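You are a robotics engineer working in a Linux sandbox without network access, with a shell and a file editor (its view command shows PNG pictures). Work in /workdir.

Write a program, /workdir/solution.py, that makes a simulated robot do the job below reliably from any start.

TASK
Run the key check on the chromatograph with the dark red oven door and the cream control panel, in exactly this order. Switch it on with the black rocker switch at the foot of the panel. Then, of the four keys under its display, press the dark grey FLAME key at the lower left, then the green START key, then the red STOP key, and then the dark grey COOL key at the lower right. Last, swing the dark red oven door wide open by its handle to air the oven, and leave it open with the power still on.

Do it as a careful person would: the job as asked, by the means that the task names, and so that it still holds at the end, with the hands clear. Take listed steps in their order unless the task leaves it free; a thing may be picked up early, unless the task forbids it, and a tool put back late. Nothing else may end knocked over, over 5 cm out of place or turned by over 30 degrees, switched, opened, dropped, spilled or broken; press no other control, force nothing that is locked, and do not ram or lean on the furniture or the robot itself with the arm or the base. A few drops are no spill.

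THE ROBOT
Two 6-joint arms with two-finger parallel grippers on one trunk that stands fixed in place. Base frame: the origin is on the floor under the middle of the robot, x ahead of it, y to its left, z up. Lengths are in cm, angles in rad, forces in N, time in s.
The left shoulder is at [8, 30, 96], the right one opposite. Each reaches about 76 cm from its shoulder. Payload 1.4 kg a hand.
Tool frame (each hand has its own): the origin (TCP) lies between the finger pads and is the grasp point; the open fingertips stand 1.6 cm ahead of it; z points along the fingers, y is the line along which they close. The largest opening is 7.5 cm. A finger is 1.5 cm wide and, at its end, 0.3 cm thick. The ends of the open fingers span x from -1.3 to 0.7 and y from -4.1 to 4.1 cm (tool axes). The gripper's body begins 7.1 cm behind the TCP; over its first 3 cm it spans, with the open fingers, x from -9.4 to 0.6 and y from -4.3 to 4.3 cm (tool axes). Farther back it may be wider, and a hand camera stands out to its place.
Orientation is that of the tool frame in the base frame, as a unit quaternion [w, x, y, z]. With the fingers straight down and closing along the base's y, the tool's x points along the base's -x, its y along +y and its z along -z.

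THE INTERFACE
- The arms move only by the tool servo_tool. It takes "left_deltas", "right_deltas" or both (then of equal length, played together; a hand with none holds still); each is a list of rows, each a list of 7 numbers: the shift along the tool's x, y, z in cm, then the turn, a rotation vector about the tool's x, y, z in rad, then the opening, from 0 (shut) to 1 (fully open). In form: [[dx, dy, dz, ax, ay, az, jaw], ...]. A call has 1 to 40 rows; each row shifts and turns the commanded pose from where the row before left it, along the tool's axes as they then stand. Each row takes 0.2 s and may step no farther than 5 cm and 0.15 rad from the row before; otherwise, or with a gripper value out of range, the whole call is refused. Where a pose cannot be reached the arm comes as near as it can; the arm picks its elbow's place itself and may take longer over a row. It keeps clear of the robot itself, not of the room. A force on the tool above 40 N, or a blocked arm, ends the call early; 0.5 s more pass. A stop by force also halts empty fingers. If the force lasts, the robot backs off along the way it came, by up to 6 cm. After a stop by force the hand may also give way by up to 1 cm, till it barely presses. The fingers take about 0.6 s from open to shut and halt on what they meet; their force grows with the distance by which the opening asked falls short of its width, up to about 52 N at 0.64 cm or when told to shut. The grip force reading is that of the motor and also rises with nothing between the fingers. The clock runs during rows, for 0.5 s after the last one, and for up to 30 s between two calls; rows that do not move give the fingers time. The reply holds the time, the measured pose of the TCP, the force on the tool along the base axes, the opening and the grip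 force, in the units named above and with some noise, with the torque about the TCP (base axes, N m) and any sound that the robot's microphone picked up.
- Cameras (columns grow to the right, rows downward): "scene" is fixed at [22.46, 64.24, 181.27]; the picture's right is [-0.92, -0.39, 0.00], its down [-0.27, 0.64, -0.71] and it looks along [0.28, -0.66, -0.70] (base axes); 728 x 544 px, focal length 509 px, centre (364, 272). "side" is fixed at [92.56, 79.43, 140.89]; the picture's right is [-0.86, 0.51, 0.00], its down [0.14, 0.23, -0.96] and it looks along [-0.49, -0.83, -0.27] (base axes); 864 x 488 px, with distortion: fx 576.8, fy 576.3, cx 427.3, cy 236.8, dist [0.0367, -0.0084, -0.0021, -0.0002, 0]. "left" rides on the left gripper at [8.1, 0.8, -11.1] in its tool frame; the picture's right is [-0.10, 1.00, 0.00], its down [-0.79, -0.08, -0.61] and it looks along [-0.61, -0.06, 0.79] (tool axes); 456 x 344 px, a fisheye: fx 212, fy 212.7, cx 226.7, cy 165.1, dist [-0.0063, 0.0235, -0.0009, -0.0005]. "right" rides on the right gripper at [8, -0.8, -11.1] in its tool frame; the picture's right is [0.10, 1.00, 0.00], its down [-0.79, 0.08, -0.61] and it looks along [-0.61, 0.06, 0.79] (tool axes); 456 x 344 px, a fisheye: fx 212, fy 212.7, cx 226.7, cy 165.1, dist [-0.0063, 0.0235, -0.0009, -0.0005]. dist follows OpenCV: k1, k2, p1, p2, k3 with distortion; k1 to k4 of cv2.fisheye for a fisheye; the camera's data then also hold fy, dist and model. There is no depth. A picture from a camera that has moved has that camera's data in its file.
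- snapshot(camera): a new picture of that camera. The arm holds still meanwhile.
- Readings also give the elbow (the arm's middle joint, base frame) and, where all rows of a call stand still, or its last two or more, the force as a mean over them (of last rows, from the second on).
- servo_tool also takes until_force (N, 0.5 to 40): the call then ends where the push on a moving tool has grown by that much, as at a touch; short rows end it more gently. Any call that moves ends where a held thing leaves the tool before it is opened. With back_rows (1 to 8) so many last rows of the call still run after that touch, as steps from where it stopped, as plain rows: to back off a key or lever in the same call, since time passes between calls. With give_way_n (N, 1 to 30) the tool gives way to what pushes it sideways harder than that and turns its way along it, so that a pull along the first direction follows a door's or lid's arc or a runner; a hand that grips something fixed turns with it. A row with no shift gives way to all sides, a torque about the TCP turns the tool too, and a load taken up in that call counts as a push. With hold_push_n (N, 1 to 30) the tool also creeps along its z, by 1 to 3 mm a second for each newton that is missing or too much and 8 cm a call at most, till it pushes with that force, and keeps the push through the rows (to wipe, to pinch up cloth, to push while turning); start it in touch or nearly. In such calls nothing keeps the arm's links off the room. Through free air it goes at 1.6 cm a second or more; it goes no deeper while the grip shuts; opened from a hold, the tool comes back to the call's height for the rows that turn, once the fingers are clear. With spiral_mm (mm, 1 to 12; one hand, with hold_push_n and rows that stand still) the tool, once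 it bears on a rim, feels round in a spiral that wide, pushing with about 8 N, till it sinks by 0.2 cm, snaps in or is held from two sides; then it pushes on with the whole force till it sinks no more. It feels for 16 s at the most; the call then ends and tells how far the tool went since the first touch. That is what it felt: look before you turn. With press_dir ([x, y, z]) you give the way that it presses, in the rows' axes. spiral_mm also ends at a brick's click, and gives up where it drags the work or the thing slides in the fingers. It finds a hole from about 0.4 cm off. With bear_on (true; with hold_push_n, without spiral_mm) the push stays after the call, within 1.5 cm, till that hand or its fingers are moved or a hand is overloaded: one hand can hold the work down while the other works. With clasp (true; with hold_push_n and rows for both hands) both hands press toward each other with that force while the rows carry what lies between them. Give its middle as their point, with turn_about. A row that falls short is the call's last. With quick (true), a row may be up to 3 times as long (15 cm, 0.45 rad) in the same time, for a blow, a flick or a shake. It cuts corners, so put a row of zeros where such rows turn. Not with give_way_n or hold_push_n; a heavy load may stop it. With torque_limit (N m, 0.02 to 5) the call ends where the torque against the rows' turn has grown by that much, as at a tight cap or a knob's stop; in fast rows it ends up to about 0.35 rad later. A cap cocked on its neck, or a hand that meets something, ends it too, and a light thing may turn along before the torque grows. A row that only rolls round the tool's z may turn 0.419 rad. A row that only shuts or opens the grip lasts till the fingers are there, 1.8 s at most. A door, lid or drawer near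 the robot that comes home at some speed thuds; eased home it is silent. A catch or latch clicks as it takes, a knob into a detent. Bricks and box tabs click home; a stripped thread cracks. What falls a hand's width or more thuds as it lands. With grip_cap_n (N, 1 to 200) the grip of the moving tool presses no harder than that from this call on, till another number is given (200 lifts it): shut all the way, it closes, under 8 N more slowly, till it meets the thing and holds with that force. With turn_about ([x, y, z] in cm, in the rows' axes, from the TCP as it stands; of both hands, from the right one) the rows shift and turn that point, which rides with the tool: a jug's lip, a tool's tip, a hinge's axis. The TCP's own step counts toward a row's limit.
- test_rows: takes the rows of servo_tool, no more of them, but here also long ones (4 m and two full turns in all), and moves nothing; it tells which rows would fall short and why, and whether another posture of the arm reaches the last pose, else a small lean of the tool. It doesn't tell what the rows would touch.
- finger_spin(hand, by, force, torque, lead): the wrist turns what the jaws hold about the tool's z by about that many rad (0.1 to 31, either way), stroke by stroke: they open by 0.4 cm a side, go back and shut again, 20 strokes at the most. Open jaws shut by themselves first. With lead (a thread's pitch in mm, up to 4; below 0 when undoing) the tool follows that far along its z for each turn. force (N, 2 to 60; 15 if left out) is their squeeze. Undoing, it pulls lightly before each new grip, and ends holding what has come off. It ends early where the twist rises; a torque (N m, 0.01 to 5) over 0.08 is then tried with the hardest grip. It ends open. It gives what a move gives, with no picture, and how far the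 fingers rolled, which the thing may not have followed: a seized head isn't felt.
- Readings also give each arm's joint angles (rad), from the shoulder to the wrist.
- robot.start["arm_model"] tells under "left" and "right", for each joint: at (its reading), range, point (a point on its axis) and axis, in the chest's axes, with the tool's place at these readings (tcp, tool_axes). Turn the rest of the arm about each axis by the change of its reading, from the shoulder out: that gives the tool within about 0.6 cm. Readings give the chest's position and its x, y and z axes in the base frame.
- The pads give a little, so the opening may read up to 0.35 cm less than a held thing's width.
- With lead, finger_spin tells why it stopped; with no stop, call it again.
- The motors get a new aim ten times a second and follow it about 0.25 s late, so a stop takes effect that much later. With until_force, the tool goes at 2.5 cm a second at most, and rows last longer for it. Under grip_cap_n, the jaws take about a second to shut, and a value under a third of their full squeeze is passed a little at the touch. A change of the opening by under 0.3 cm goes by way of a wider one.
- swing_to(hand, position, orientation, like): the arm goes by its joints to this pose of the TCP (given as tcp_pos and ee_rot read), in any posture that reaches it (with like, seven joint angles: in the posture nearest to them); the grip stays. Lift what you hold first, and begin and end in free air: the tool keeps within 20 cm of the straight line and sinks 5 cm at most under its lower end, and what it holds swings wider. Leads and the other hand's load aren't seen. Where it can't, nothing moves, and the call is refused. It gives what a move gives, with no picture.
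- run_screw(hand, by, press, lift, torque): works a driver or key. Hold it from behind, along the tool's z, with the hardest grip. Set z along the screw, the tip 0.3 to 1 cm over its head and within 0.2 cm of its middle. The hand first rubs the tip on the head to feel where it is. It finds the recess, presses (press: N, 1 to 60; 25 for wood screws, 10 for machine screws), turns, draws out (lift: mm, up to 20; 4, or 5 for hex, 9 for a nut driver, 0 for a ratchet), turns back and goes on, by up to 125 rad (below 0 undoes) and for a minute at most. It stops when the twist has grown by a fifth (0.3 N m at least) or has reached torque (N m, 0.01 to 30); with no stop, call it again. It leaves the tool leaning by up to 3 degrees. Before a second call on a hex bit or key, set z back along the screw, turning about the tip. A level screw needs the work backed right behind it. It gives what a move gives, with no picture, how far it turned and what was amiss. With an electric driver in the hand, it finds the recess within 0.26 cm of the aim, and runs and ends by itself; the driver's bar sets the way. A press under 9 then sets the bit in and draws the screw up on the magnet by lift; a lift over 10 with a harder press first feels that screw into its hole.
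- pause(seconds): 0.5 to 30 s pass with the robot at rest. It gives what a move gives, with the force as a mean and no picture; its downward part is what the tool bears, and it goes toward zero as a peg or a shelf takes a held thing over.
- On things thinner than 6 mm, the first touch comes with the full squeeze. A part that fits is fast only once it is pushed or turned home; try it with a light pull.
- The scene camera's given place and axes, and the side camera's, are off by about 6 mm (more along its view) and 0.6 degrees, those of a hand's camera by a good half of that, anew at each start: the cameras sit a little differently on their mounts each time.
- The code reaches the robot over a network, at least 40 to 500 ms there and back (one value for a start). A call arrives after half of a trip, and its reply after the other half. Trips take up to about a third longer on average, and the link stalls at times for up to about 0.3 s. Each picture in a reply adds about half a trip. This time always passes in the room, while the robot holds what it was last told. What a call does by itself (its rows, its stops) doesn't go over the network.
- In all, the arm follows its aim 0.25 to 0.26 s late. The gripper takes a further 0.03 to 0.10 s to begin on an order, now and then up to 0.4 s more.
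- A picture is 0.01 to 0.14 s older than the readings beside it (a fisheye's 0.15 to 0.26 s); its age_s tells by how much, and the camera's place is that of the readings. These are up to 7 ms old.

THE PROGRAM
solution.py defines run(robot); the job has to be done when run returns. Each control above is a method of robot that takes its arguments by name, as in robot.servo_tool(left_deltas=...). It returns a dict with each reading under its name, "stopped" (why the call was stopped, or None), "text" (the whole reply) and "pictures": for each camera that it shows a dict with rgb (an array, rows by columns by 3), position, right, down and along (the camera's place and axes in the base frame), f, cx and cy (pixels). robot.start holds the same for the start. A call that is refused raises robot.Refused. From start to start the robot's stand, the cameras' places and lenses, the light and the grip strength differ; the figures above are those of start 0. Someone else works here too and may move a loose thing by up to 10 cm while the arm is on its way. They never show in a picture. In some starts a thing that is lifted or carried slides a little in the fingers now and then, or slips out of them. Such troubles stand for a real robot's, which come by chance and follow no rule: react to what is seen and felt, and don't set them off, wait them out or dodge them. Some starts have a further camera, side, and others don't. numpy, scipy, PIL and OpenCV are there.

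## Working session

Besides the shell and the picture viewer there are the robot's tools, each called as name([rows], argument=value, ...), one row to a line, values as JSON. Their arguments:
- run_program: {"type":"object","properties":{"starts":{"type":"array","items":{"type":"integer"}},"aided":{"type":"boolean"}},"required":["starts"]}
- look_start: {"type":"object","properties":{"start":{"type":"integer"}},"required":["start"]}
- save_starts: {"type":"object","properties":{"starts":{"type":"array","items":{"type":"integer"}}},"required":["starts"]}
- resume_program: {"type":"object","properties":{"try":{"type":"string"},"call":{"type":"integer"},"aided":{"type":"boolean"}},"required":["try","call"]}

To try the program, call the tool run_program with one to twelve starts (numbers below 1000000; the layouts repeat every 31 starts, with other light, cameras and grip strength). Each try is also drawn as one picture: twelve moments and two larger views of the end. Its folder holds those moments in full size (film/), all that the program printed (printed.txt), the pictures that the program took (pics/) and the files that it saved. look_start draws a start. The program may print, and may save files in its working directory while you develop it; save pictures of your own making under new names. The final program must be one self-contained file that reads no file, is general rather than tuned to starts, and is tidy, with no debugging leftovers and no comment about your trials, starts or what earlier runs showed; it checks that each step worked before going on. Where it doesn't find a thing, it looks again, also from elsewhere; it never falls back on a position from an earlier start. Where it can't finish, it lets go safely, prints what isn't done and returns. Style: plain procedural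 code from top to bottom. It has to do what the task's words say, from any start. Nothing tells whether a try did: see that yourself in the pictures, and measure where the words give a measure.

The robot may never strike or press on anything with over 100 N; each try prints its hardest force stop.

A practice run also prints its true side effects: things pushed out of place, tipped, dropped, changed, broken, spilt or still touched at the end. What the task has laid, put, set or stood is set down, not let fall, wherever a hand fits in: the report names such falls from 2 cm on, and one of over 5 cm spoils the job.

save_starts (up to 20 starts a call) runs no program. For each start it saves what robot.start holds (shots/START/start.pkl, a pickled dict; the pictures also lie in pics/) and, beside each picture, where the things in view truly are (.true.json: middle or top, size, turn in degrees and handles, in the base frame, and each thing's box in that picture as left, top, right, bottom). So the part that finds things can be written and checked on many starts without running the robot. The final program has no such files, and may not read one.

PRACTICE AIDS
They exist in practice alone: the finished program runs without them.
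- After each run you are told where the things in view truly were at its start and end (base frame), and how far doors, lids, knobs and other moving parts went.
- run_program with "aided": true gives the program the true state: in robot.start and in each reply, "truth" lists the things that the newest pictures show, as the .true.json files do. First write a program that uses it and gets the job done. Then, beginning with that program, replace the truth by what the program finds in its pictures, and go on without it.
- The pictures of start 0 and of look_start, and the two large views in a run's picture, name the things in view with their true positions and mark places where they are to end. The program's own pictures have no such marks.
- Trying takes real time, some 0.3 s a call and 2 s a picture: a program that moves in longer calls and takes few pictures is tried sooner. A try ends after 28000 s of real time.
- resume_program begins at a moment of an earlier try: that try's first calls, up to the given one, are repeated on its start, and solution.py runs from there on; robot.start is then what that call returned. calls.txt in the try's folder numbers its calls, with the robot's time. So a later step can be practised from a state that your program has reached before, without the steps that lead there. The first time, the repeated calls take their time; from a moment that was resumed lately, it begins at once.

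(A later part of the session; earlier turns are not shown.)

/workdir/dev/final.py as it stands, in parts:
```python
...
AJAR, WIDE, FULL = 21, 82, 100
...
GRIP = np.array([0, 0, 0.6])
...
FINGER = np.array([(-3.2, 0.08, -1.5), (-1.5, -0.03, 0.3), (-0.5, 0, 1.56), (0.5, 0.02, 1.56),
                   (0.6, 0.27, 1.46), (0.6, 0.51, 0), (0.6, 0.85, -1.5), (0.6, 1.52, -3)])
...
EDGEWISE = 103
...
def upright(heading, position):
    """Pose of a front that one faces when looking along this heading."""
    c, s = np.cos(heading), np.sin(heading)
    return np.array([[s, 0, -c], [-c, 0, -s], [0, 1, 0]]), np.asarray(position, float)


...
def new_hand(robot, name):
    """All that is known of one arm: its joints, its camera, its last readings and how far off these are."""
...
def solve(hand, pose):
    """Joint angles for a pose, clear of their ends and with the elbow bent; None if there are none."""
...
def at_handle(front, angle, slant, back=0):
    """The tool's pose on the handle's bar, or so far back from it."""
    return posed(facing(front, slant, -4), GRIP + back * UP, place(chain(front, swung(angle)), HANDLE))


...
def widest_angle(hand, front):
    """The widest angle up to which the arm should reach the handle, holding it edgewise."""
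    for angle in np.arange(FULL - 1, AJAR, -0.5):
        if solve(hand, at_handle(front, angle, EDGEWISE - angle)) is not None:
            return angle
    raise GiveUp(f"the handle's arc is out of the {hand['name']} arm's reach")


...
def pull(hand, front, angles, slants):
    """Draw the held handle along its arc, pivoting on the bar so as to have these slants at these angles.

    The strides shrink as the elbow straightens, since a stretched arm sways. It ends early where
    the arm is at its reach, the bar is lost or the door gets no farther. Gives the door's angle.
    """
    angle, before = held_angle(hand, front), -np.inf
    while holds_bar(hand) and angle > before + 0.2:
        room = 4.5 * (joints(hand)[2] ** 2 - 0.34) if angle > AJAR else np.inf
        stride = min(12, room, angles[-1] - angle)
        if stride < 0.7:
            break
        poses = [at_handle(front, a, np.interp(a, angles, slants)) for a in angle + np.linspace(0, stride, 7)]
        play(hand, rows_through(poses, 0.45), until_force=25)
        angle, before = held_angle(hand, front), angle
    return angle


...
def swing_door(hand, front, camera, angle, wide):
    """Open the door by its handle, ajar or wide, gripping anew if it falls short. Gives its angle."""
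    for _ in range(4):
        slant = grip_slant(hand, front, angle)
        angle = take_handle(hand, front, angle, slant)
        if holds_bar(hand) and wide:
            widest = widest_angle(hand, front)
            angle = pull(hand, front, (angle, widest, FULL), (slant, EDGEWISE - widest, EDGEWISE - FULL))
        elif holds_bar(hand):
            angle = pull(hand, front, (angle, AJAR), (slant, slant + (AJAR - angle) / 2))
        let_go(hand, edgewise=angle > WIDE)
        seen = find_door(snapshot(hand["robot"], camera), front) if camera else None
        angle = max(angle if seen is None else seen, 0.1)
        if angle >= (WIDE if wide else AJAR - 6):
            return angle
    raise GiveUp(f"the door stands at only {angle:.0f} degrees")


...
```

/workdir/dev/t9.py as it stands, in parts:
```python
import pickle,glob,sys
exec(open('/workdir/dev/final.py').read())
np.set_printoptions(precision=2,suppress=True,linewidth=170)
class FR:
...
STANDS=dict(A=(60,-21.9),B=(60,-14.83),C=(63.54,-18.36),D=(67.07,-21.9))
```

```bash
cd /workdir/dev; cp final.py final_023.py; cat > t25.py <<'E'
from t9 import *
import t9
L=new_hand(FR(3),'left')
prof=FINGER[3:]
for g,e in ((0.6,103),(0.8,104),(0.9,105),(0.9,106),(1.0,106)):
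    t9.GRIP[2]=g;t9.EDGEWISE=e
    th=np.radians(e-90);back=2.75*np.cos(th)+2.55*np.sin(th);side=2.55*np.cos(th)-2.75*np.sin(th)
    surf=0.44+np.interp(-(g-back),-prof[:,2],prof[:,1])
    out=[]
    for k in 'ABCD':
        F=upright(np.radians(-45),(*STANDS[k],120.2))
        ok=[a for a in np.arange(80,104,.25) if (q:=solve(L,at_handle(F,a,e-a))) is not None and q[2]>0.64]
        out.append(max(ok))
    print(g,e,'clear %.2f'%(side-surf),out)
E
python3 t25.py
```

```text
0.6 103 clear 0.06 [np.float64(97.75), np.float64(94.25), np.float64(92.75), np.float64(90.75)]
0.8 104 clear 0.08 [np.float64(98.25), np.float64(94.75), np.float64(93.25), np.float64(91.25)]
0.9 105 clear 0.05 [np.float64(98.5), np.float64(95.0), np.float64(93.5), np.float64(91.5)]
0.9 106 clear -0.02 [np.float64(99.0), np.float64(95.5), np.float64(93.75), np.float64(91.75)]
1.0 106 clear 0.03 [np.float64(99.0), np.float64(95.5), np.float64(94.0), np.float64(91.75)]
```

```bash
cd /workdir; python3 - <<'E'
p='dev/final.py';s=open(p).read()
old='''            widest = widest_angle(hand, front)
            angle = pull(hand, front, (angle, widest, FULL), (slant, EDGEWISE - widest, EDGEWISE - FULL))
'''
new='''            widest = widest_angle(hand, front)
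            turned = max(widest - 7, (angle + widest) / 2)  # edgewise before the arm is at its reach
            angle = pull(hand, front, (angle, turned, FULL), (slant, EDGEWISE - turned, EDGEWISE - FULL))
'''
assert old in s
s=s.replace(old,new).replace("if stride < 0.7:","if stride < 0.5:")
open(p,'w').write(s)
E
diff dev/final.py dev/final_023.py; cat dev/final.py dev/dbg.py > solution.py
```

```text
701c701
<         if stride < 0.5:
---
>         if stride < 0.7:
730,731c730
<             turned = max(widest - 7, (angle + widest) / 2)  # edgewise before the arm is at its reach
<             angle = pull(hand, front, (angle, turned, FULL), (slant, EDGEWISE - turned, EDGEWISE - FULL))
---
>             angle = pull(hand, front, (angle, widest, FULL), (slant, EDGEWISE - widest, EDGEWISE - FULL))
```

run_program(starts=[8,18,22,24,30,7,0], aided=true)

```text
start 8: the program ran to its end; ended at 265 s after 139 calls; force stops 0; side effects: none; picture: runs/025_start8/film.png
truly, at the start (base frame, cm): flame chromatograph power switch middle [66.8, -21.6, 94.2], turned to -0.0 degrees (shut 0.0, open 20.0); flame chromatograph flame key middle [68.4, -20.2, 118.7], slid to -0.0 (shut 0.0, open 0.2); flame chromatograph start key middle [68.4, -20.2, 121.7], slid to -0.0 (shut 0.0, open 0.2); flame chromatograph stop key middle [65.3, -23.3, 121.7], slid to -0.0 (shut 0.0, open 0.2); flame chromatograph cool key middle [65.3, -23.3, 118.7], slid to -0.0 (shut 0.0, open 0.2); flame chromatograph oven door middle [87.6, -3.8, 110.6], turned to 0.0 degrees (shut 0.0, open 105.0); autosampler vial middle [67.0, -41.4, 89.7], turned -135.0 degrees; autosampler vial middle [66.8, -44.5, 89.7], turned -135.0 degrees; vial rack middle [70.0, -43.1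, 88.5], turned -138.0 degrees; autosampler vial middle [71.6, -43.2, 89.7], turned -135.0 degrees; autosampler vial middle [71.4, -46.3, 89.7], turned -135.0 degrees; bench paper middle [71.9, -47.6, 87.5], its own corners [[69.7, -36.1, 87.5], [60.8, -44.2, 87.6], [74.1, -59.0, 87.5], [83.1, -51.0, 87.5]], 100% lying open; spares upper drawer middle [79.8, -31.9, 73.4], slid to 0.0 (shut 0.0, open 36.0)
truly, at the end (base frame, cm): flame chromatograph power switch middle [66.8, -21.6, 94.4], turned to 20.0 degrees (shut 0.0, open 20.0); flame chromatograph flame key middle [68.4, -20.2, 118.7], slid to -0.0 (shut 0.0, open 0.2); flame chromatograph start key middle [68.4, -20.2, 121.7], slid to -0.0 (shut 0.0, open 0.2); flame chromatograph stop key middle [65.3, -23.3, 121.7], slid to -0.0 (shut 0.0, open 0.2); flame chromatograph cool key middle [65.3, -23.3, 118.7], slid to -0.0 (shut 0.0, open 0.2); flame chromatograph oven door middle [85.6, 25.2, 110.6], turned to 90.6 degrees (shut 0.0, open 105.0); autosampler vial middle [67.0, -41.4, 89.7], turned -135.0 degrees; autosampler vial middle [70.2, -38.5, 89.7], turned -135.0 degrees; autosampler vial middle [66.8, -44.5, 89.7], turned -135.0 degrees; vial rack middle [70.0, -43.1, 88.5], turned -138.0 degrees; autosampler vial middle [71.6, -43.2, 89.7], turned -135.0 degrees; autosampler vial middle [71.4, -46.3, 89.7], turned -135.0 degrees; autosampler vial middle [69.8, -47.8, 89.7], turned -135.0 degrees; autosampler vial middle [74.7, -43.4, 89.7], turned -135.0 degrees; bench paper middle [71.9, -47.6, 87.5], its own corners [[69.7, -36.1, 87.5], [60.8, -44.2, 87.6], [74.1, -59.0, 87.5], [83.1, -51.0, 87.5]], 100% lying open
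truly, parts that move: flame chromatograph power switch turns from 0 (shut) to 20 (open) degrees: -0 at the start, -0 to 20 on the way, 20 at the end; flame chromatograph flame key slides from 0 (shut) to 2 (open) mm: -0 at the start, -0 to 2 on the way, -0 at the end; flame chromatograph start key slides from 0 (shut) to 2 (open) mm: -0 at the start, -0 to 2 on the way, -0 at the end; flame chromatograph stop key slides from 0 (shut) to 2 (open) mm: -0 at the start, -0 to 2 on the way, -0 at the end; flame chromatograph cool key slides from 0 (shut) to 2 (open) mm: -0 at the start, -0 to 2 on the way, -0 at the end; flame chromatograph oven door turns from 0 (shut) to 105 (open) degrees: 0 at the start, 0 to 90.6 on the way, 90.6 at the end; spares upper drawer slides from 0 (shut) to 360 (open) mm: 0 at the start, 0 to 0 on the way, 0 at the end; spares lower drawer slides from 0 (shut) to 360 (open) mm: 0 at the start, 0 to 0 on the way, 0 at the end
Key check done: the power is on and the oven door stands open at about 90 degrees.
{'looks': 35, 'fail': 0, 'share': 0.88, 'clicks': [1, 1, 1, 1, 1], 'ups': [5, 4, 2, 5, 5, 3, 2], 'doors': [19, 'w90.5', 90], 'stops': 0, 'disp': ['0.00', '0.37', '0.38', '0.94', '0.43', '0.41']}

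start 18: the program ran to its end; ended at 235 s after 124 calls; force stops 0; side effects: none; picture: runs/025_start18/film.png
truly, at the start (base frame, cm): flame chromatograph power switch middle [66.8, -21.6, 94.2], turned to -0.0 degrees (shut 0.0, open 20.0); flame chromatograph flame key middle [68.4, -20.2, 118.7], slid to -0.0 (shut 0.0, open 0.2); flame chromatograph start key middle [68.4, -20.2, 121.7], slid to -0.0 (shut 0.0, open 0.2); flame chromatograph stop key middle [65.3, -23.3, 121.7], slid to -0.0 (shut 0.0, open 0.2); flame chromatograph cool key middle [65.3, -23.3, 118.7], slid to -0.0 (shut 0.0, open 0.2); flame chromatograph oven door middle [87.6, -3.8, 110.6], turned to 0.0 degrees (shut 0.0, open 105.0); vial rack middle [70.0, -43.1, 88.5], turned -138.0 degrees; autosampler vial middle [71.6, -43.2, 89.7], turned -135.0 degrees; autosampler vial middle [69.8, -47.8, 89.7], turned -135.0 degrees; autosampler vial middle [71.4, -46.3, 89.7], turned -135.0 degrees; bench paper middle [71.9, -47.6, 87.5], its own corners [[69.7, -36.1, 87.5], [60.8, -44.2, 87.6], [74.1, -59.0, 87.5], [83.1, -51.0, 87.5]], 100% lying open; spares upper drawer middle [79.8, -31.9, 73.4], slid to 0.0 (shut 0.0, open 36.0)
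truly, at the end (base frame, cm): flame chromatograph power switch middle [66.8, -21.6, 94.4], turned to 20.0 degrees (shut 0.0, open 20.0); flame chromatograph flame key middle [68.4, -20.2, 118.7], slid to -0.0 (shut 0.0, open 0.2); flame chromatograph start key middle [68.4, -20.2, 121.7], slid to -0.0 (shut 0.0, open 0.2); flame chromatograph stop key middle [65.3, -23.3, 121.7], slid to -0.0 (shut 0.0, open 0.2); flame chromatograph cool key middle [65.3, -23.3, 118.7], slid to -0.0 (shut 0.0, open 0.2); flame chromatograph oven door middle [85.8, 25.5, 110.6], turned to 91.6 degrees (shut 0.0, open 105.0); autosampler vial middle [67.0, -41.4, 89.7], turned -135.0 degrees; autosampler vial middle [70.2, -38.5, 89.7], turned -135.0 degrees; autosampler vial middle [66.8, -44.5, 89.7], turned -135.0 degrees; vial rack middle [70.0, -43.1, 88.5], turned -138.0 degrees; autosampler vial middle [71.6, -43.2, 89.7], turned -135.0 degrees; autosampler vial middle [71.4, -46.3, 89.7], turned -135.0 degrees; autosampler vial middle [69.8, -47.8, 89.7], turned -135.0 degrees; autosampler vial middle [74.7, -43.4, 89.7], turned -135.0 degrees; bench paper middle [71.9, -47.6, 87.5], its own corners [[69.7, -36.1, 87.5], [60.8, -44.2, 87.6], [74.1, -59.0, 87.5], [83.1, -51.0, 87.5]], 100% lying open
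truly, parts that move: flame chromatograph power switch turns from 0 (shut) to 20 (open) degrees: -0 at the start, -0 to 20 on the way, 20 at the end; flame chromatograph flame key slides from 0 (shut) to 2 (open) mm: -0 at the start, -0 to 2 on the way, -0 at the end; flame chromatograph start key slides from 0 (shut) to 2 (open) mm: -0 at the start, -0 to 2 on the way, -0 at the end; flame chromatograph stop key slides from 0 (shut) to 2 (open) mm: -0 at the start, -0 to 2 on the way, -0 at the end; flame chromatograph cool key slides from 0 (shut) to 2 (open) mm: -0 at the start, -0 to 2 on the way, -0 at the end; flame chromatograph oven door turns from 0 (shut) to 105 (open) degrees: 0 at the start, 0 to 91.6 on the way, 91.6 at the end; spares upper drawer slides from 0 (shut) to 360 (open) mm: 0 at the start, 0 to 0 on the way, 0 at the end; spares lower drawer slides from 0 (shut) to 360 (open) mm: 0 at the start, 0 to 0 on the way, 0 at the end
Key check done: the power is on and the oven door stands open at about 91 degrees.
{'looks': 30, 'fail': 0, 'share': 0.81, 'clicks': [1, 1, 1, 1, 1], 'ups': [2, 4, 2, 3, 5, 2, 3], 'doors': [21, 'w90.5', 91], 'stops': 0, 'disp': ['0.00', '0.56', '0.59', '0.97', '0.47', '0.47']}

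start 22: the program ran to its end; ended at 251 s after 137 calls; force stops 0; side effects: none; picture: runs/025_start22/film.png
truly, at the start (base frame, cm): flame chromatograph power switch middle [66.8, -21.6, 94.2], turned to -0.0 degrees (shut 0.0, open 20.0); flame chromatograph flame key middle [68.4, -20.2, 118.7], slid to -0.0 (shut 0.0, open 0.2); flame chromatograph start key middle [68.4, -20.2, 121.7], slid to -0.0 (shut 0.0, open 0.2); flame chromatograph stop key middle [65.3, -23.3, 121.7], slid to -0.0 (shut 0.0, open 0.2); flame chromatograph cool key middle [65.3, -23.3, 118.7], slid to -0.0 (shut 0.0, open 0.2); flame chromatograph oven door middle [87.6, -3.8, 110.6], turned to 0.0 degrees (shut 0.0, open 105.0); autosampler vial middle [67.0, -41.4, 89.7], turned -135.0 degrees; autosampler vial middle [66.8, -44.5, 89.7], turned -135.0 degrees; vial rack middle [70.0, -43.1, 88.5], turned -138.0 degrees; autosampler vial middle [71.6, -43.2, 89.7], turned -135.0 degrees; autosampler vial middle [69.8, -47.8, 89.7], turned -135.0 degrees; autosampler vial middle [71.4, -46.3, 89.7], turned -135.0 degrees; bench paper middle [71.9, -47.6, 87.5], its own corners [[69.7, -36.1, 87.5], [60.8, -44.2, 87.6], [74.1, -59.0, 87.5], [83.1, -51.0, 87.5]], 100% lying open; autosampler vial middle [74.7, -43.4, 89.7], turned -135.0 degrees; spares upper drawer middle [79.8, -31.9, 73.4], slid to 0.0 (shut 0.0, open 36.0)
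truly, at the end (base frame, cm): flame chromatograph power switch middle [66.8, -21.6, 94.4], turned to 20.0 degrees (shut 0.0, open 20.0); flame chromatograph flame key middle [68.4, -20.2, 118.7], slid to -0.0 (shut 0.0, open 0.2); flame chromatograph start key middle [68.4, -20.2, 121.7], slid to -0.0 (shut 0.0, open 0.2); flame chromatograph stop key middle [65.3, -23.3, 121.7], slid to -0.0 (shut 0.0, open 0.2); flame chromatograph cool key middle [65.3, -23.3, 118.7], slid to -0.0 (shut 0.0, open 0.2); flame chromatograph oven door middle [85.9, 25.6, 110.6], turned to 92.0 degrees (shut 0.0, open 105.0); autosampler vial middle [67.0, -41.4, 89.7], turned -135.0 degrees; autosampler vial middle [70.2, -38.5, 89.7], turned -135.0 degrees; autosampler vial middle [66.8, -44.5, 89.7], turned -135.0 degrees; vial rack middle [70.0, -43.1, 88.5], turned -138.0 degrees; autosampler vial middle [71.6, -43.2, 89.7], turned -135.0 degrees; autosampler vial middle [71.4, -46.3, 89.7], turned -135.0 degrees; autosampler vial middle [74.7, -43.4, 89.7], turned -135.0 degrees; autosampler vial middle [69.8, -47.8, 89.7], turned -135.0 degrees; bench paper middle [71.9, -47.6, 87.5], its own corners [[69.7, -36.1, 87.5], [60.8, -44.2, 87.6], [74.1, -59.0, 87.5], [83.1, -51.0, 87.5]], 100% lying open
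truly, parts that move: flame chromatograph power switch turns from 0 (shut) to 20 (open) degrees: -0 at the start, -0 to 20 on the way, 20 at the end; flame chromatograph flame key slides from 0 (shut) to 2 (open) mm: -0 at the start, -0 to 2 on the way, -0 at the end; flame chromatograph start key slides from 0 (shut) to 2 (open) mm: -0 at the start, -0 to 2 on the way, -0 at the end; flame chromatograph stop key slides from 0 (shut) to 2 (open) mm: -0 at the start, -0 to 2 on the way, -0 at the end; flame chromatograph cool key slides from 0 (shut) to 2 (open) mm: -0 at the start, -0 to 2 on the way, -0 at the end; flame chromatograph oven door turns from 0 (shut) to 105 (open) degrees: 0 at the start, 0 to 92 on the way, 92 at the end; spares upper drawer slides from 0 (shut) to 360 (open) mm: 0 at the start, 0 to 0 on the way, 0 at the end; spares lower drawer slides from 0 (shut) to 360 (open) mm: 0 at the start, 0 to 0 on the way, 0 at the end
Key check done: the power is on and the oven door stands open at about 91 degrees.
{'looks': 34, 'fail': 0, 'share': 0.89, 'clicks': [1, 1, 1, 1, 1], 'ups': [5, 2, 4, 4, 5, 2, 3], 'doors': [19, 'w92.5', 91], 'stops': 0, 'disp': ['0.00', '0.55', '0.53', '0.95', '0.53', '0.50']}

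start 24: the program ran to its end; ended at 247 s after 133 calls; force stops 0; side effects: none; picture: runs/025_start24/film.png
truly, at the start (base frame, cm): flame chromatograph power switch middle [66.8, -21.6, 94.2], turned to -0.0 degrees (shut 0.0, open 20.0); flame chromatograph flame key middle [68.4, -20.2, 118.7], slid to -0.0 (shut 0.0, open 0.2); flame chromatograph start key middle [68.4, -20.2, 121.7], slid to -0.0 (shut 0.0, open 0.2); flame chromatograph stop key middle [65.3, -23.3, 121.7], slid to -0.0 (shut 0.0, open 0.2); flame chromatograph cool key middle [65.3, -23.3, 118.7], slid to -0.0 (shut 0.0, open 0.2); flame chromatograph oven door middle [87.6, -3.8, 110.6], turned to 0.0 degrees (shut 0.0, open 105.0); autosampler vial middle [66.8, -44.5, 89.7], turned -135.0 degrees; vial rack middle [70.0, -43.1, 88.5], turned -138.0 degrees; autosampler vial middle [69.8, -47.8, 89.7], turned -135.0 degrees; autosampler vial middle [71.4, -46.3, 89.7], turned -135.0 degrees; bench paper middle [71.9, -47.6, 87.5], its own corners [[69.7, -36.1, 87.5], [60.8, -44.2, 87.6], [74.1, -59.0, 87.5], [83.1, -51.0, 87.5]], 100% lying open; spares upper drawer middle [79.8, -31.9, 73.4], slid to 0.0 (shut 0.0, open 36.0)
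truly, at the end (base frame, cm): flame chromatograph power switch middle [66.8, -21.6, 94.4], turned to 20.0 degrees (shut 0.0, open 20.0); flame chromatograph flame key middle [68.4, -20.2, 118.7], slid to -0.0 (shut 0.0, open 0.2); flame chromatograph start key middle [68.4, -20.2, 121.7], slid to -0.0 (shut 0.0, open 0.2); flame chromatograph stop key middle [65.3, -23.3, 121.7], slid to -0.0 (shut 0.0, open 0.2); flame chromatograph cool key middle [65.3, -23.3, 118.7], slid to -0.0 (shut 0.0, open 0.2); flame chromatograph oven door middle [85.8, 25.5, 110.6], turned to 91.7 degrees (shut 0.0, open 105.0); autosampler vial middle [67.0, -41.4, 89.7], turned -135.0 degrees; autosampler vial middle [70.2, -38.5, 89.7], turned -135.0 degrees; autosampler vial middle [66.8, -44.5, 89.7], turned -135.0 degrees; vial rack middle [70.0, -43.1, 88.5], turned -138.0 degrees; autosampler vial middle [71.6, -43.2, 89.7], turned -135.0 degrees; autosampler vial middle [71.4, -46.3, 89.7], turned -135.0 degrees; autosampler vial middle [74.7, -43.4, 89.7], turned -135.0 degrees; autosampler vial middle [69.8, -47.8, 89.7], turned -135.0 degrees; bench paper middle [71.9, -47.6, 87.5], its own corners [[69.7, -36.1, 87.5], [60.8, -44.2, 87.6], [74.1, -59.0, 87.5], [83.1, -51.0, 87.5]], 100% lying open
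truly, parts that move: flame chromatograph power switch turns from 0 (shut) to 20 (open) degrees: -0 at the start, -0 to 20 on the way, 20 at the end; flame chromatograph flame key slides from 0 (shut) to 2 (open) mm: -0 at the start, -0 to 2 on the way, -0 at the end; flame chromatograph start key slides from 0 (shut) to 2 (open) mm: -0 at the start, -0 to 2 on the way, -0 at the end; flame chromatograph stop key slides from 0 (shut) to 2 (open) mm: -0 at the start, -0 to 2 on the way, -0 at the end; flame chromatograph cool key slides from 0 (shut) to 2 (open) mm: -0 at the start, -0 to 2 on the way, -0 at the end; flame chromatograph oven door turns from 0 (shut) to 105 (open) degrees: 0 at the start, 0 to 91.9 on the way, 91.7 at the end; spares upper drawer slides from 0 (shut) to 360 (open) mm: 0 at the start, 0 to 0 on the way, 0 at the end; spares lower drawer slides from 0 (shut) to 360 (open) mm: 0 at the start, 0 to 0 on the way, 0 at the end
Key check done: the power is on and the oven door stands open at about 90 degrees.
{'looks': 33, 'fail': 0, 'share': 0.9, 'clicks': [1, 1, 1, 1, 1], 'ups': [2, 4, 4, 4, 5, 2, 3], 'doors': [20, 'w91.5', 90], 'stops': 0, 'disp': ['0.00', '0.54', '0.56', '0.98', '0.52', '0.52']}

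start 30: the program ran to its end; ended at 238 s after 128 calls; force stops 0; side effects: none; picture: runs/025_start30/film.png
truly, at the start (base frame, cm): flame chromatograph power switch middle [66.8, -21.6, 94.2], turned to -0.0 degrees (shut 0.0, open 20.0); flame chromatograph flame key middle [68.4, -20.2, 118.7], slid to -0.0 (shut 0.0, open 0.2); flame chromatograph start key middle [68.4, -20.2, 121.7], slid to -0.0 (shut 0.0, open 0.2); flame chromatograph stop key middle [65.3, -23.3, 121.7], slid to -0.0 (shut 0.0, open 0.2); flame chromatograph cool key middle [65.3, -23.3, 118.7], slid to -0.0 (shut 0.0, open 0.2); flame chromatograph oven door middle [87.6, -3.8, 110.6], turned to 0.0 degrees (shut 0.0, open 105.0); autosampler vial middle [67.0, -41.4, 89.7], turned -135.0 degrees; autosampler vial middle [66.8, -44.5, 89.7], turned -135.0 degrees; vial rack middle [70.0, -43.1, 88.5], turned -138.0 degrees; autosampler vial middle [71.6, -43.2, 89.7], turned -135.0 degrees; autosampler vial middle [69.8, -47.8, 89.7], turned -135.0 degrees; autosampler vial middle [71.4, -46.3, 89.7], turned -135.0 degrees; bench paper middle [71.9, -47.6, 87.5], its own corners [[69.7, -36.1, 87.5], [60.8, -44.2, 87.6], [74.1, -59.0, 87.5], [83.1, -51.0, 87.5]], 100% lying open; autosampler vial middle [74.7, -43.4, 89.7], turned -135.0 degrees; spares upper drawer middle [79.8, -31.9, 73.4], slid to 0.0 (shut 0.0, open 36.0)
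truly, at the end (base frame, cm): flame chromatograph power switch middle [66.8, -21.6, 94.4], turned to 20.0 degrees (shut 0.0, open 20.0); flame chromatograph flame key middle [68.4, -20.2, 118.7], slid to -0.0 (shut 0.0, open 0.2); flame chromatograph start key middle [68.4, -20.2, 121.7], slid to -0.0 (shut 0.0, open 0.2); flame chromatograph stop key middle [65.3, -23.3, 121.7], slid to -0.0 (shut 0.0, open 0.2); flame chromatograph cool key middle [65.3, -23.3, 118.7], slid to -0.0 (shut 0.0, open 0.2); flame chromatograph oven door middle [85.3, 24.9, 110.6], turned to 89.3 degrees (shut 0.0, open 105.0); autosampler vial middle [70.2, -38.5, 89.7], turned -135.0 degrees; autosampler vial middle [67.0, -41.4, 89.7], turned -135.0 degrees; autosampler vial middle [66.8, -44.5, 89.7], turned -135.0 degrees; vial rack middle [70.0, -43.1, 88.5], turned -138.0 degrees; autosampler vial middle [71.6, -43.2, 89.7], turned -135.0 degrees; autosampler vial middle [74.7, -43.4, 89.7], turned -135.0 degrees; autosampler vial middle [71.4, -46.3, 89.7], turned -135.0 degrees; autosampler vial middle [69.8, -47.8, 89.7], turned -135.0 degrees; bench paper middle [71.9, -47.6, 87.5], its own corners [[69.7, -36.1, 87.5], [60.8, -44.2, 87.6], [74.1, -59.0, 87.5], [83.1, -51.0, 87.5]], 100% lying open
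truly, parts that move: flame chromatograph power switch turns from 0 (shut) to 20 (open) degrees: -0 at the start, -0 to 20 on the way, 20 at the end; flame chromatograph flame key slides from 0 (shut) to 2 (open) mm: -0 at the start, -0 to 2 on the way, -0 at the end; flame chromatograph start key slides from 0 (shut) to 2 (open) mm: -0 at the start, -0 to 2 on the way, -0 at the end; flame chromatograph stop key slides from 0 (shut) to 2 (open) mm: -0 at the start, -0 to 2 on the way, -0 at the end; flame chromatograph cool key slides from 0 (shut) to 2 (open) mm: -0 at the start, -0 to 2 on the way, -0 at the end; flame chromatograph oven door turns from 0 (shut) to 105 (open) degrees: 0 at the start, 0 to 89.3 on the way, 89.3 at the end; spares upper drawer slides from 0 (shut) to 360 (open) mm: 0 at the start, 0 to 0 on the way, 0 at the end; spares lower drawer slides from 0 (shut) to 360 (open) mm: 0 at the start, 0 to 0 on the way, 0 at the end
Key check done: the power is on and the oven door stands open at about 88 degrees.
{'looks': 31, 'fail': 0, 'share': 0.9, 'clicks': [1, 1, 1, 1, 1], 'ups': [4, 4, 4, 2, 4, 2, 2], 'doors': [20, 'w89.0', 88], 'stops': 0, 'disp': ['0.00', '0.57', '0.58', '0.97', '0.54', '0.51']}

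start 7: the program ran to its end; ended at 211 s after 119 calls; force stops 0; side effects: none; picture: runs/025_start7/film.png
truly, at the start (base frame, cm): flame chromatograph power switch middle [59.7, -14.6, 94.2], turned to -0.0 degrees (shut 0.0, open 20.0); flame chromatograph flame key middle [61.4, -13.1, 118.7], slid to -0.0 (shut 0.0, open 0.2); flame chromatograph start key middle [61.4, -13.1, 121.7], slid to -0.0 (shut 0.0, open 0.2); flame chromatograph stop key middle [58.2, -16.2, 121.7], slid to -0.0 (shut 0.0, open 0.2); flame chromatograph cool key middle [58.2, -16.2, 118.7], slid to -0.0 (shut 0.0, open 0.2); flame chromatograph oven door middle [80.6, 3.3, 110.6], turned to 0.0 degrees (shut 0.0, open 105.0); autosampler vial middle [59.9, -34.3, 89.7], turned -135.0 degrees; vial rack middle [62.9, -36.1, 88.5], turned -138.0 degrees; autosampler vial middle [64.3, -39.2, 89.7], turned -135.0 degrees; bench paper middle [64.8, -40.5, 87.5], its own corners [[62.6, -29.1, 87.5], [53.7, -37.1, 87.6], [67.1, -52.0, 87.5], [76.0, -43.9, 87.5]], 100% lying open; mouse mat middle [35.1, -72.6, 87.6], turned -135.0 degrees
truly, at the end (base frame, cm): flame chromatograph power switch middle [59.7, -14.6, 94.4], turned to 20.0 degrees (shut 0.0, open 20.0); flame chromatograph flame key middle [61.4, -13.1, 118.7], slid to -0.0 (shut 0.0, open 0.2); flame chromatograph start key middle [61.4, -13.1, 121.7], slid to -0.0 (shut 0.0, open 0.2); flame chromatograph stop key middle [58.2, -16.2, 121.7], slid to -0.0 (shut 0.0, open 0.2); flame chromatograph cool key middle [58.2, -16.2, 118.7], slid to -0.0 (shut 0.0, open 0.2); flame chromatograph oven door middle [79.6, 33.5, 110.6], turned to 95.2 degrees (shut 0.0, open 105.0); autosampler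 vial middle [63.2, -31.4, 89.7], turned -135.0 degrees; autosampler vial middle [59.9, -34.3, 89.7], turned -135.0 degrees; autosampler vial middle [59.7, -37.5, 89.7], turned -135.0 degrees; vial rack middle [62.9, -36.1, 88.5], turned -138.0 degrees; autosampler vial middle [64.5, -36.1, 89.7], turned -135.0 degrees; autosampler vial middle [67.6, -36.3, 89.7], turned -135.0 degrees; autosampler vial middle [64.3, -39.2, 89.7], turned -135.0 degrees; autosampler vial middle [62.7, -40.7, 89.7], turned -135.0 degrees; bench paper middle [64.8, -40.5, 87.5], its own corners [[62.6, -29.1, 87.5], [53.7, -37.1, 87.6], [67.1, -52.0, 87.5], [76.0, -43.9, 87.5]], 100% lying open
truly, parts that move: flame chromatograph power switch turns from 0 (shut) to 20 (open) degrees: -0 at the start, -0 to 20 on the way, 20 at the end; flame chromatograph flame key slides from 0 (shut) to 2 (open) mm: -0 at the start, -0 to 2 on the way, -0 at the end; flame chromatograph start key slides from 0 (shut) to 2 (open) mm: -0 at the start, -0 to 2 on the way, -0 at the end; flame chromatograph stop key slides from 0 (shut) to 2 (open) mm: -0 at the start, -0 to 2 on the way, -0 at the end; flame chromatograph cool key slides from 0 (shut) to 2 (open) mm: -0 at the start, -0 to 2 on the way, -0 at the end; flame chromatograph oven door turns from 0 (shut) to 105 (open) degrees: 0 at the start, 0 to 95.5 on the way, 95.2 at the end; spares upper drawer slides from 0 (shut) to 360 (open) mm: 0 at the start, 0 to 0 on the way, 0 at the end; spares lower drawer slides from 0 (shut) to 360 (open) mm: 0 at the start, 0 to 0 on the way, 0 at the end
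Key check done: the power is on and the oven door stands open at about 94 degrees.
{'looks': 29, 'fail': 0, 'share': 0.88, 'clicks': [1, 1, 1, 1, 1], 'ups': [3, 3, 3, 3, 3, 2, 3], 'doors': [19, 'w96.5', 94], 'stops': 2, 'disp': ['0.00', '0.56', '0.58', '0.96', '0.54', '0.53']}

start 0: the program ran to its end; ended at 241 s after 136 calls; force stops 0; side effects: none; picture: runs/025_start0/film.png
truly, at the start (base frame, cm): flame chromatograph power switch middle [59.7, -21.6, 94.2], turned to -0.0 degrees (shut 0.0, open 20.0); flame chromatograph flame key middle [61.4, -20.2, 118.7], slid to -0.0 (shut 0.0, open 0.2); flame chromatograph start key middle [61.4, -20.2, 121.7], slid to -0.0 (shut 0.0, open 0.2); flame chromatograph stop key middle [58.2, -23.3, 121.7], slid to -0.0 (shut 0.0, open 0.2); flame chromatograph cool key middle [58.2, -23.3, 118.7], slid to -0.0 (shut 0.0, open 0.2); flame chromatograph oven door middle [80.6, -3.8, 110.6], turned to 0.0 degrees (shut 0.0, open 105.0); autosampler vial middle [59.9, -41.4, 89.7], turned -135.0 degrees; autosampler vial middle [59.7, -44.5, 89.7], turned -135.0 degrees; vial rack middle [62.9, -43.1, 88.5], turned -138.0 degrees; autosampler vial middle [64.5, -43.2, 89.7], turned -135.0 degrees; autosampler vial middle [62.7, -47.8, 89.7], turned -135.0 degrees; autosampler vial middle [64.3, -46.3, 89.7], turned -135.0 degrees; bench paper middle [64.8, -47.6, 87.5], its own corners [[62.6, -36.1, 87.5], [53.7, -44.2, 87.6], [67.1, -59.0, 87.5], [76.0, -51.0, 87.5]], 100% lying open; autosampler vial middle [67.6, -43.4, 89.7], turned -135.0 degrees; spares upper drawer middle [72.8, -31.9, 73.4], slid to 0.0 (shut 0.0, open 36.0)
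truly, at the end (base frame, cm): flame chromatograph power switch middle [59.7, -21.6, 94.4], turned to 20.0 degrees (shut 0.0, open 20.0); flame chromatograph flame key middle [61.4, -20.2, 118.7], slid to -0.0 (shut 0.0, open 0.2); flame chromatograph start key middle [61.4, -20.2, 121.7], slid to -0.0 (shut 0.0, open 0.2); flame chromatograph stop key middle [58.2, -23.3, 121.7], slid to -0.0 (shut 0.0, open 0.2); flame chromatograph cool key middle [58.2, -23.3, 118.7], slid to -0.0 (shut 0.0, open 0.2); flame chromatograph oven door middle [80.1, 26.9, 110.6], turned to 97.2 degrees (shut 0.0, open 105.0); autosampler vial middle [59.9, -41.4, 89.7], turned -135.0 degrees; autosampler vial middle [63.2, -38.5, 89.7], turned -135.0 degrees; autosampler vial middle [59.7, -44.5, 89.7], turned -135.0 degrees; vial rack middle [62.9, -43.1, 88.5], turned -138.0 degrees; autosampler vial middle [64.5, -43.2, 89.7], turned -135.0 degrees; autosampler vial middle [64.3, -46.3, 89.7], turned -135.0 degrees; autosampler vial middle [67.6, -43.4, 89.7], turned -135.0 degrees; autosampler vial middle [62.7, -47.8, 89.7], turned -135.0 degrees; bench paper middle [64.8, -47.6, 87.5], its own corners [[62.6, -36.1, 87.5], [53.7, -44.2, 87.6], [67.1, -59.0, 87.5], [76.0, -51.0, 87.5]], 100% lying open
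truly, parts that move: flame chromatograph power switch turns from 0 (shut) to 20 (open) degrees: -0 at the start, -0 to 20 on the way, 20 at the end; flame chromatograph flame key slides from 0 (shut) to 2 (open) mm: -0 at the start, -0 to 2 on the way, -0 at the end; flame chromatograph start key slides from 0 (shut) to 2 (open) mm: -0 at the start, -0 to 2 on the way, -0 at the end; flame chromatograph stop key slides from 0 (shut) to 2 (open) mm: -0 at the start, -0 to 2 on the way, -0 at the end; flame chromatograph cool key slides from 0 (shut) to 2 (open) mm: -0 at the start, -0 to 2 on the way, -0 at the end; flame chromatograph oven door turns from 0 (shut) to 105 (open) degrees: 0 at the start, 0 to 97.2 on the way, 97.2 at the end; spares upper drawer slides from 0 (shut) to 360 (open) mm: 0 at the start, 0 to 0 on the way, 0 at the end; spares lower drawer slides from 0 (shut) to 360 (open) mm: 0 at the start, 0 to 0 on the way, 0 at the end
Key check done: the power is on and the oven door stands open at about 96 degrees.
{'looks': 34, 'fail': 0, 'share': 0.88, 'clicks': [1, 1, 1, 1, 1], 'ups': [5, 4, 3, 4, 4, 2, 3], 'doors': [19, 'w97.5', 96], 'stops': 0, 'disp': ['0.00', '0.44', '0.43', '0.92', '0.48', '0.38']}
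```

```bash
cd /workdir; for s in 8 30 24; do echo == $s; tail -10 runs/025_start$s/log.txt | head -7 | cut -c1-130; done; grep -h STOP runs/025_*/log.txt | cut -c1-260
cp dev/final.py solution.py; awk 'length>120' solution.py | wc -l; python3 -m pyflakes solution.py 2>&1 | head; grep -n -E "open\(|pickle|truth|import |print\(" solution.py
python3 - <<'E'
import ast,re
s=open('/workdir/solution.py').read();t=ast.parse(s)
names=[n.name for n in t.body if isinstance(n,(ast.FunctionDef,ast.ClassDef))]+[x.id for n in t.body if isinstance(n,ast.Assign) for tg in n.targets for x in ast.walk(tg) if isinstance(x,ast.Name)]
print('unused:',[n for n in names if len(re.findall(r'\b'+n+r'\b',s))<2])
E
```

```text
== 8
236 l play [-32.97 -19.22  34.42] ang 62.8 F [ 3. -1. -1.] w 0.87 el 1.82  powe=20 oven=62.6
241 l play [-40.71 -19.32  36.8 ] ang 74.9 F [ 6. -0.  2.] w 0.87 el 1.53  powe=20 oven=74.8
245 l play [-46.87 -19.36  37.5 ] ang 84.1 F [11. -1.  5.] w 0.87 el 1.17  powe=20 oven=84.1
248 l play [-50.31 -19.27  37.37] ang 89.3 F [13. -2.  5.] w 0.87 el 0.72  powe=20 oven=89.3
249 l play [-50.82 -19.24  37.33] ang 90.1 F [ 9. -0.  3.] w 0.87 el 0.60  powe=20 oven=90
252 l play [-50.69 -19.22  37.32]  F [ 6. -1.  3.] w 1.77 el 0.60  powe=20 oven=89.8
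256 l back [-47.44 -20.2   50.17]  F [-7. -1. -2.] w 1.77 el 1.43  powe=20 oven=90.6
== 30
210 l play [-33.44 -18.35  35.03] ang 63.8 F [4. 1. 3.] w 0.88 el 1.77  powe=20 oven=63.7
215 l play [-41.37 -18.07  37.32] ang 75.9 F [6. 1. 3.] w 0.88 el 1.46  powe=20 oven=76.1
219 l play [-46.77 -17.79  37.87] ang 84.0 F [6. 2. 4.] w 0.88 el 1.09  powe=20 oven=84.3
221 l play [-49.5  -17.56  37.8 ] ang 88.0 F [7. 1. 2.] w 0.88 el 0.70  powe=20 oven=88.1
223 l play [-49.97 -17.56  37.73] ang 88.7 F [12.  1.  4.] w 0.88 el 0.59  powe=20 oven=88.6
225 l play [-50.36 -17.85  37.98]  F [3. 2. 0.] w 1.78 el 0.58  powe=20 oven=88.8
229 l back [-46.23 -20.51  50.3 ]  F [-5. -2. -2.] w 1.78 el 1.46  powe=20 oven=89.3
== 24
219 l play [-34.83 -19.64  35.33] ang 65.9 F [ 2. -4.  1.] w 0.86 el 1.84  powe=20 oven=65.6
224 l play [-42.8  -20.13  37.34] ang 78.1 F [ 5. -3.  3.] w 0.86 el 1.52  powe=20 oven=78
228 l play [-49.05 -20.56  37.68] ang 87.4 F [13. -5.  6.] w 0.86 el 1.06  powe=20 oven=87.5
230 l play [-51.53 -20.69  37.48] ang 91.1 F [14. -4.  7.] w 0.86 el 0.69  powe=20 oven=91.3
232 l play [-52.03 -20.71  37.41] ang 91.9 F [15. -5.  6.] w 0.86 el 0.56  powe=20 oven=91.9
234 l play [-52.   -19.19  37.45]  F [ 6. -0.  1.] w 1.76 el 0.51  powe=20 oven=91.3
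238 l back [-48.36 -20.4   49.79]  F [-7. -1. -2.] w 1.76 el 1.38  powe=20 oven=91.7
138 r play STOP [-12.97 -18.15  15.15]  F [-3.  0.  0.] w 1.78 el 1.30  powe=20 oven=20.2 right hand out of reach, approached as far as the arm can: row 1 (row 1: the arm can't take that pose from this posture; short by 0.0 cm and 0.052 rad)
203 l play STOP [-52.68 -20.24  49.04]  F [-11.  -3.   3.] w 1.78 el 0.92  powe=20 oven=95.2 left hand out of reach, approached as far as the arm can: row 16 (row 16: joint 4 at its end (1 is at the shoulder); short by 0.8 cm and 0.0 rad)
0
python3.13: No module named pyflakes
8:import cv2
9:import numpy as np
10:from scipy.optimize import minimize
11:from scipy.spatial.transform import Rotation, Slerp
772:        print(f"Key check done: the power is on and the oven door stands open at about {angle:.0f} degrees.")
779:                    print(f"The {hand['name']} hand could not draw back.")
780:        print(f"Stopped: {trouble}. Not done: {', '.join(to_do) or 'drawing the hand aside'}.")
unused: []
```

```bash
cd /workdir; sed -i 's/if stride < 0.5:/if stride < 0.6:/' dev/final.py; cp dev/final.py solution.py; python3 -m py_compile solution.py && md5sum solution.py dev/final.py
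```

```text
63f49629669da0fa52e0abf5f20a0c40  solution.py
63f49629669da0fa52e0abf5f20a0c40  dev/final.py
```

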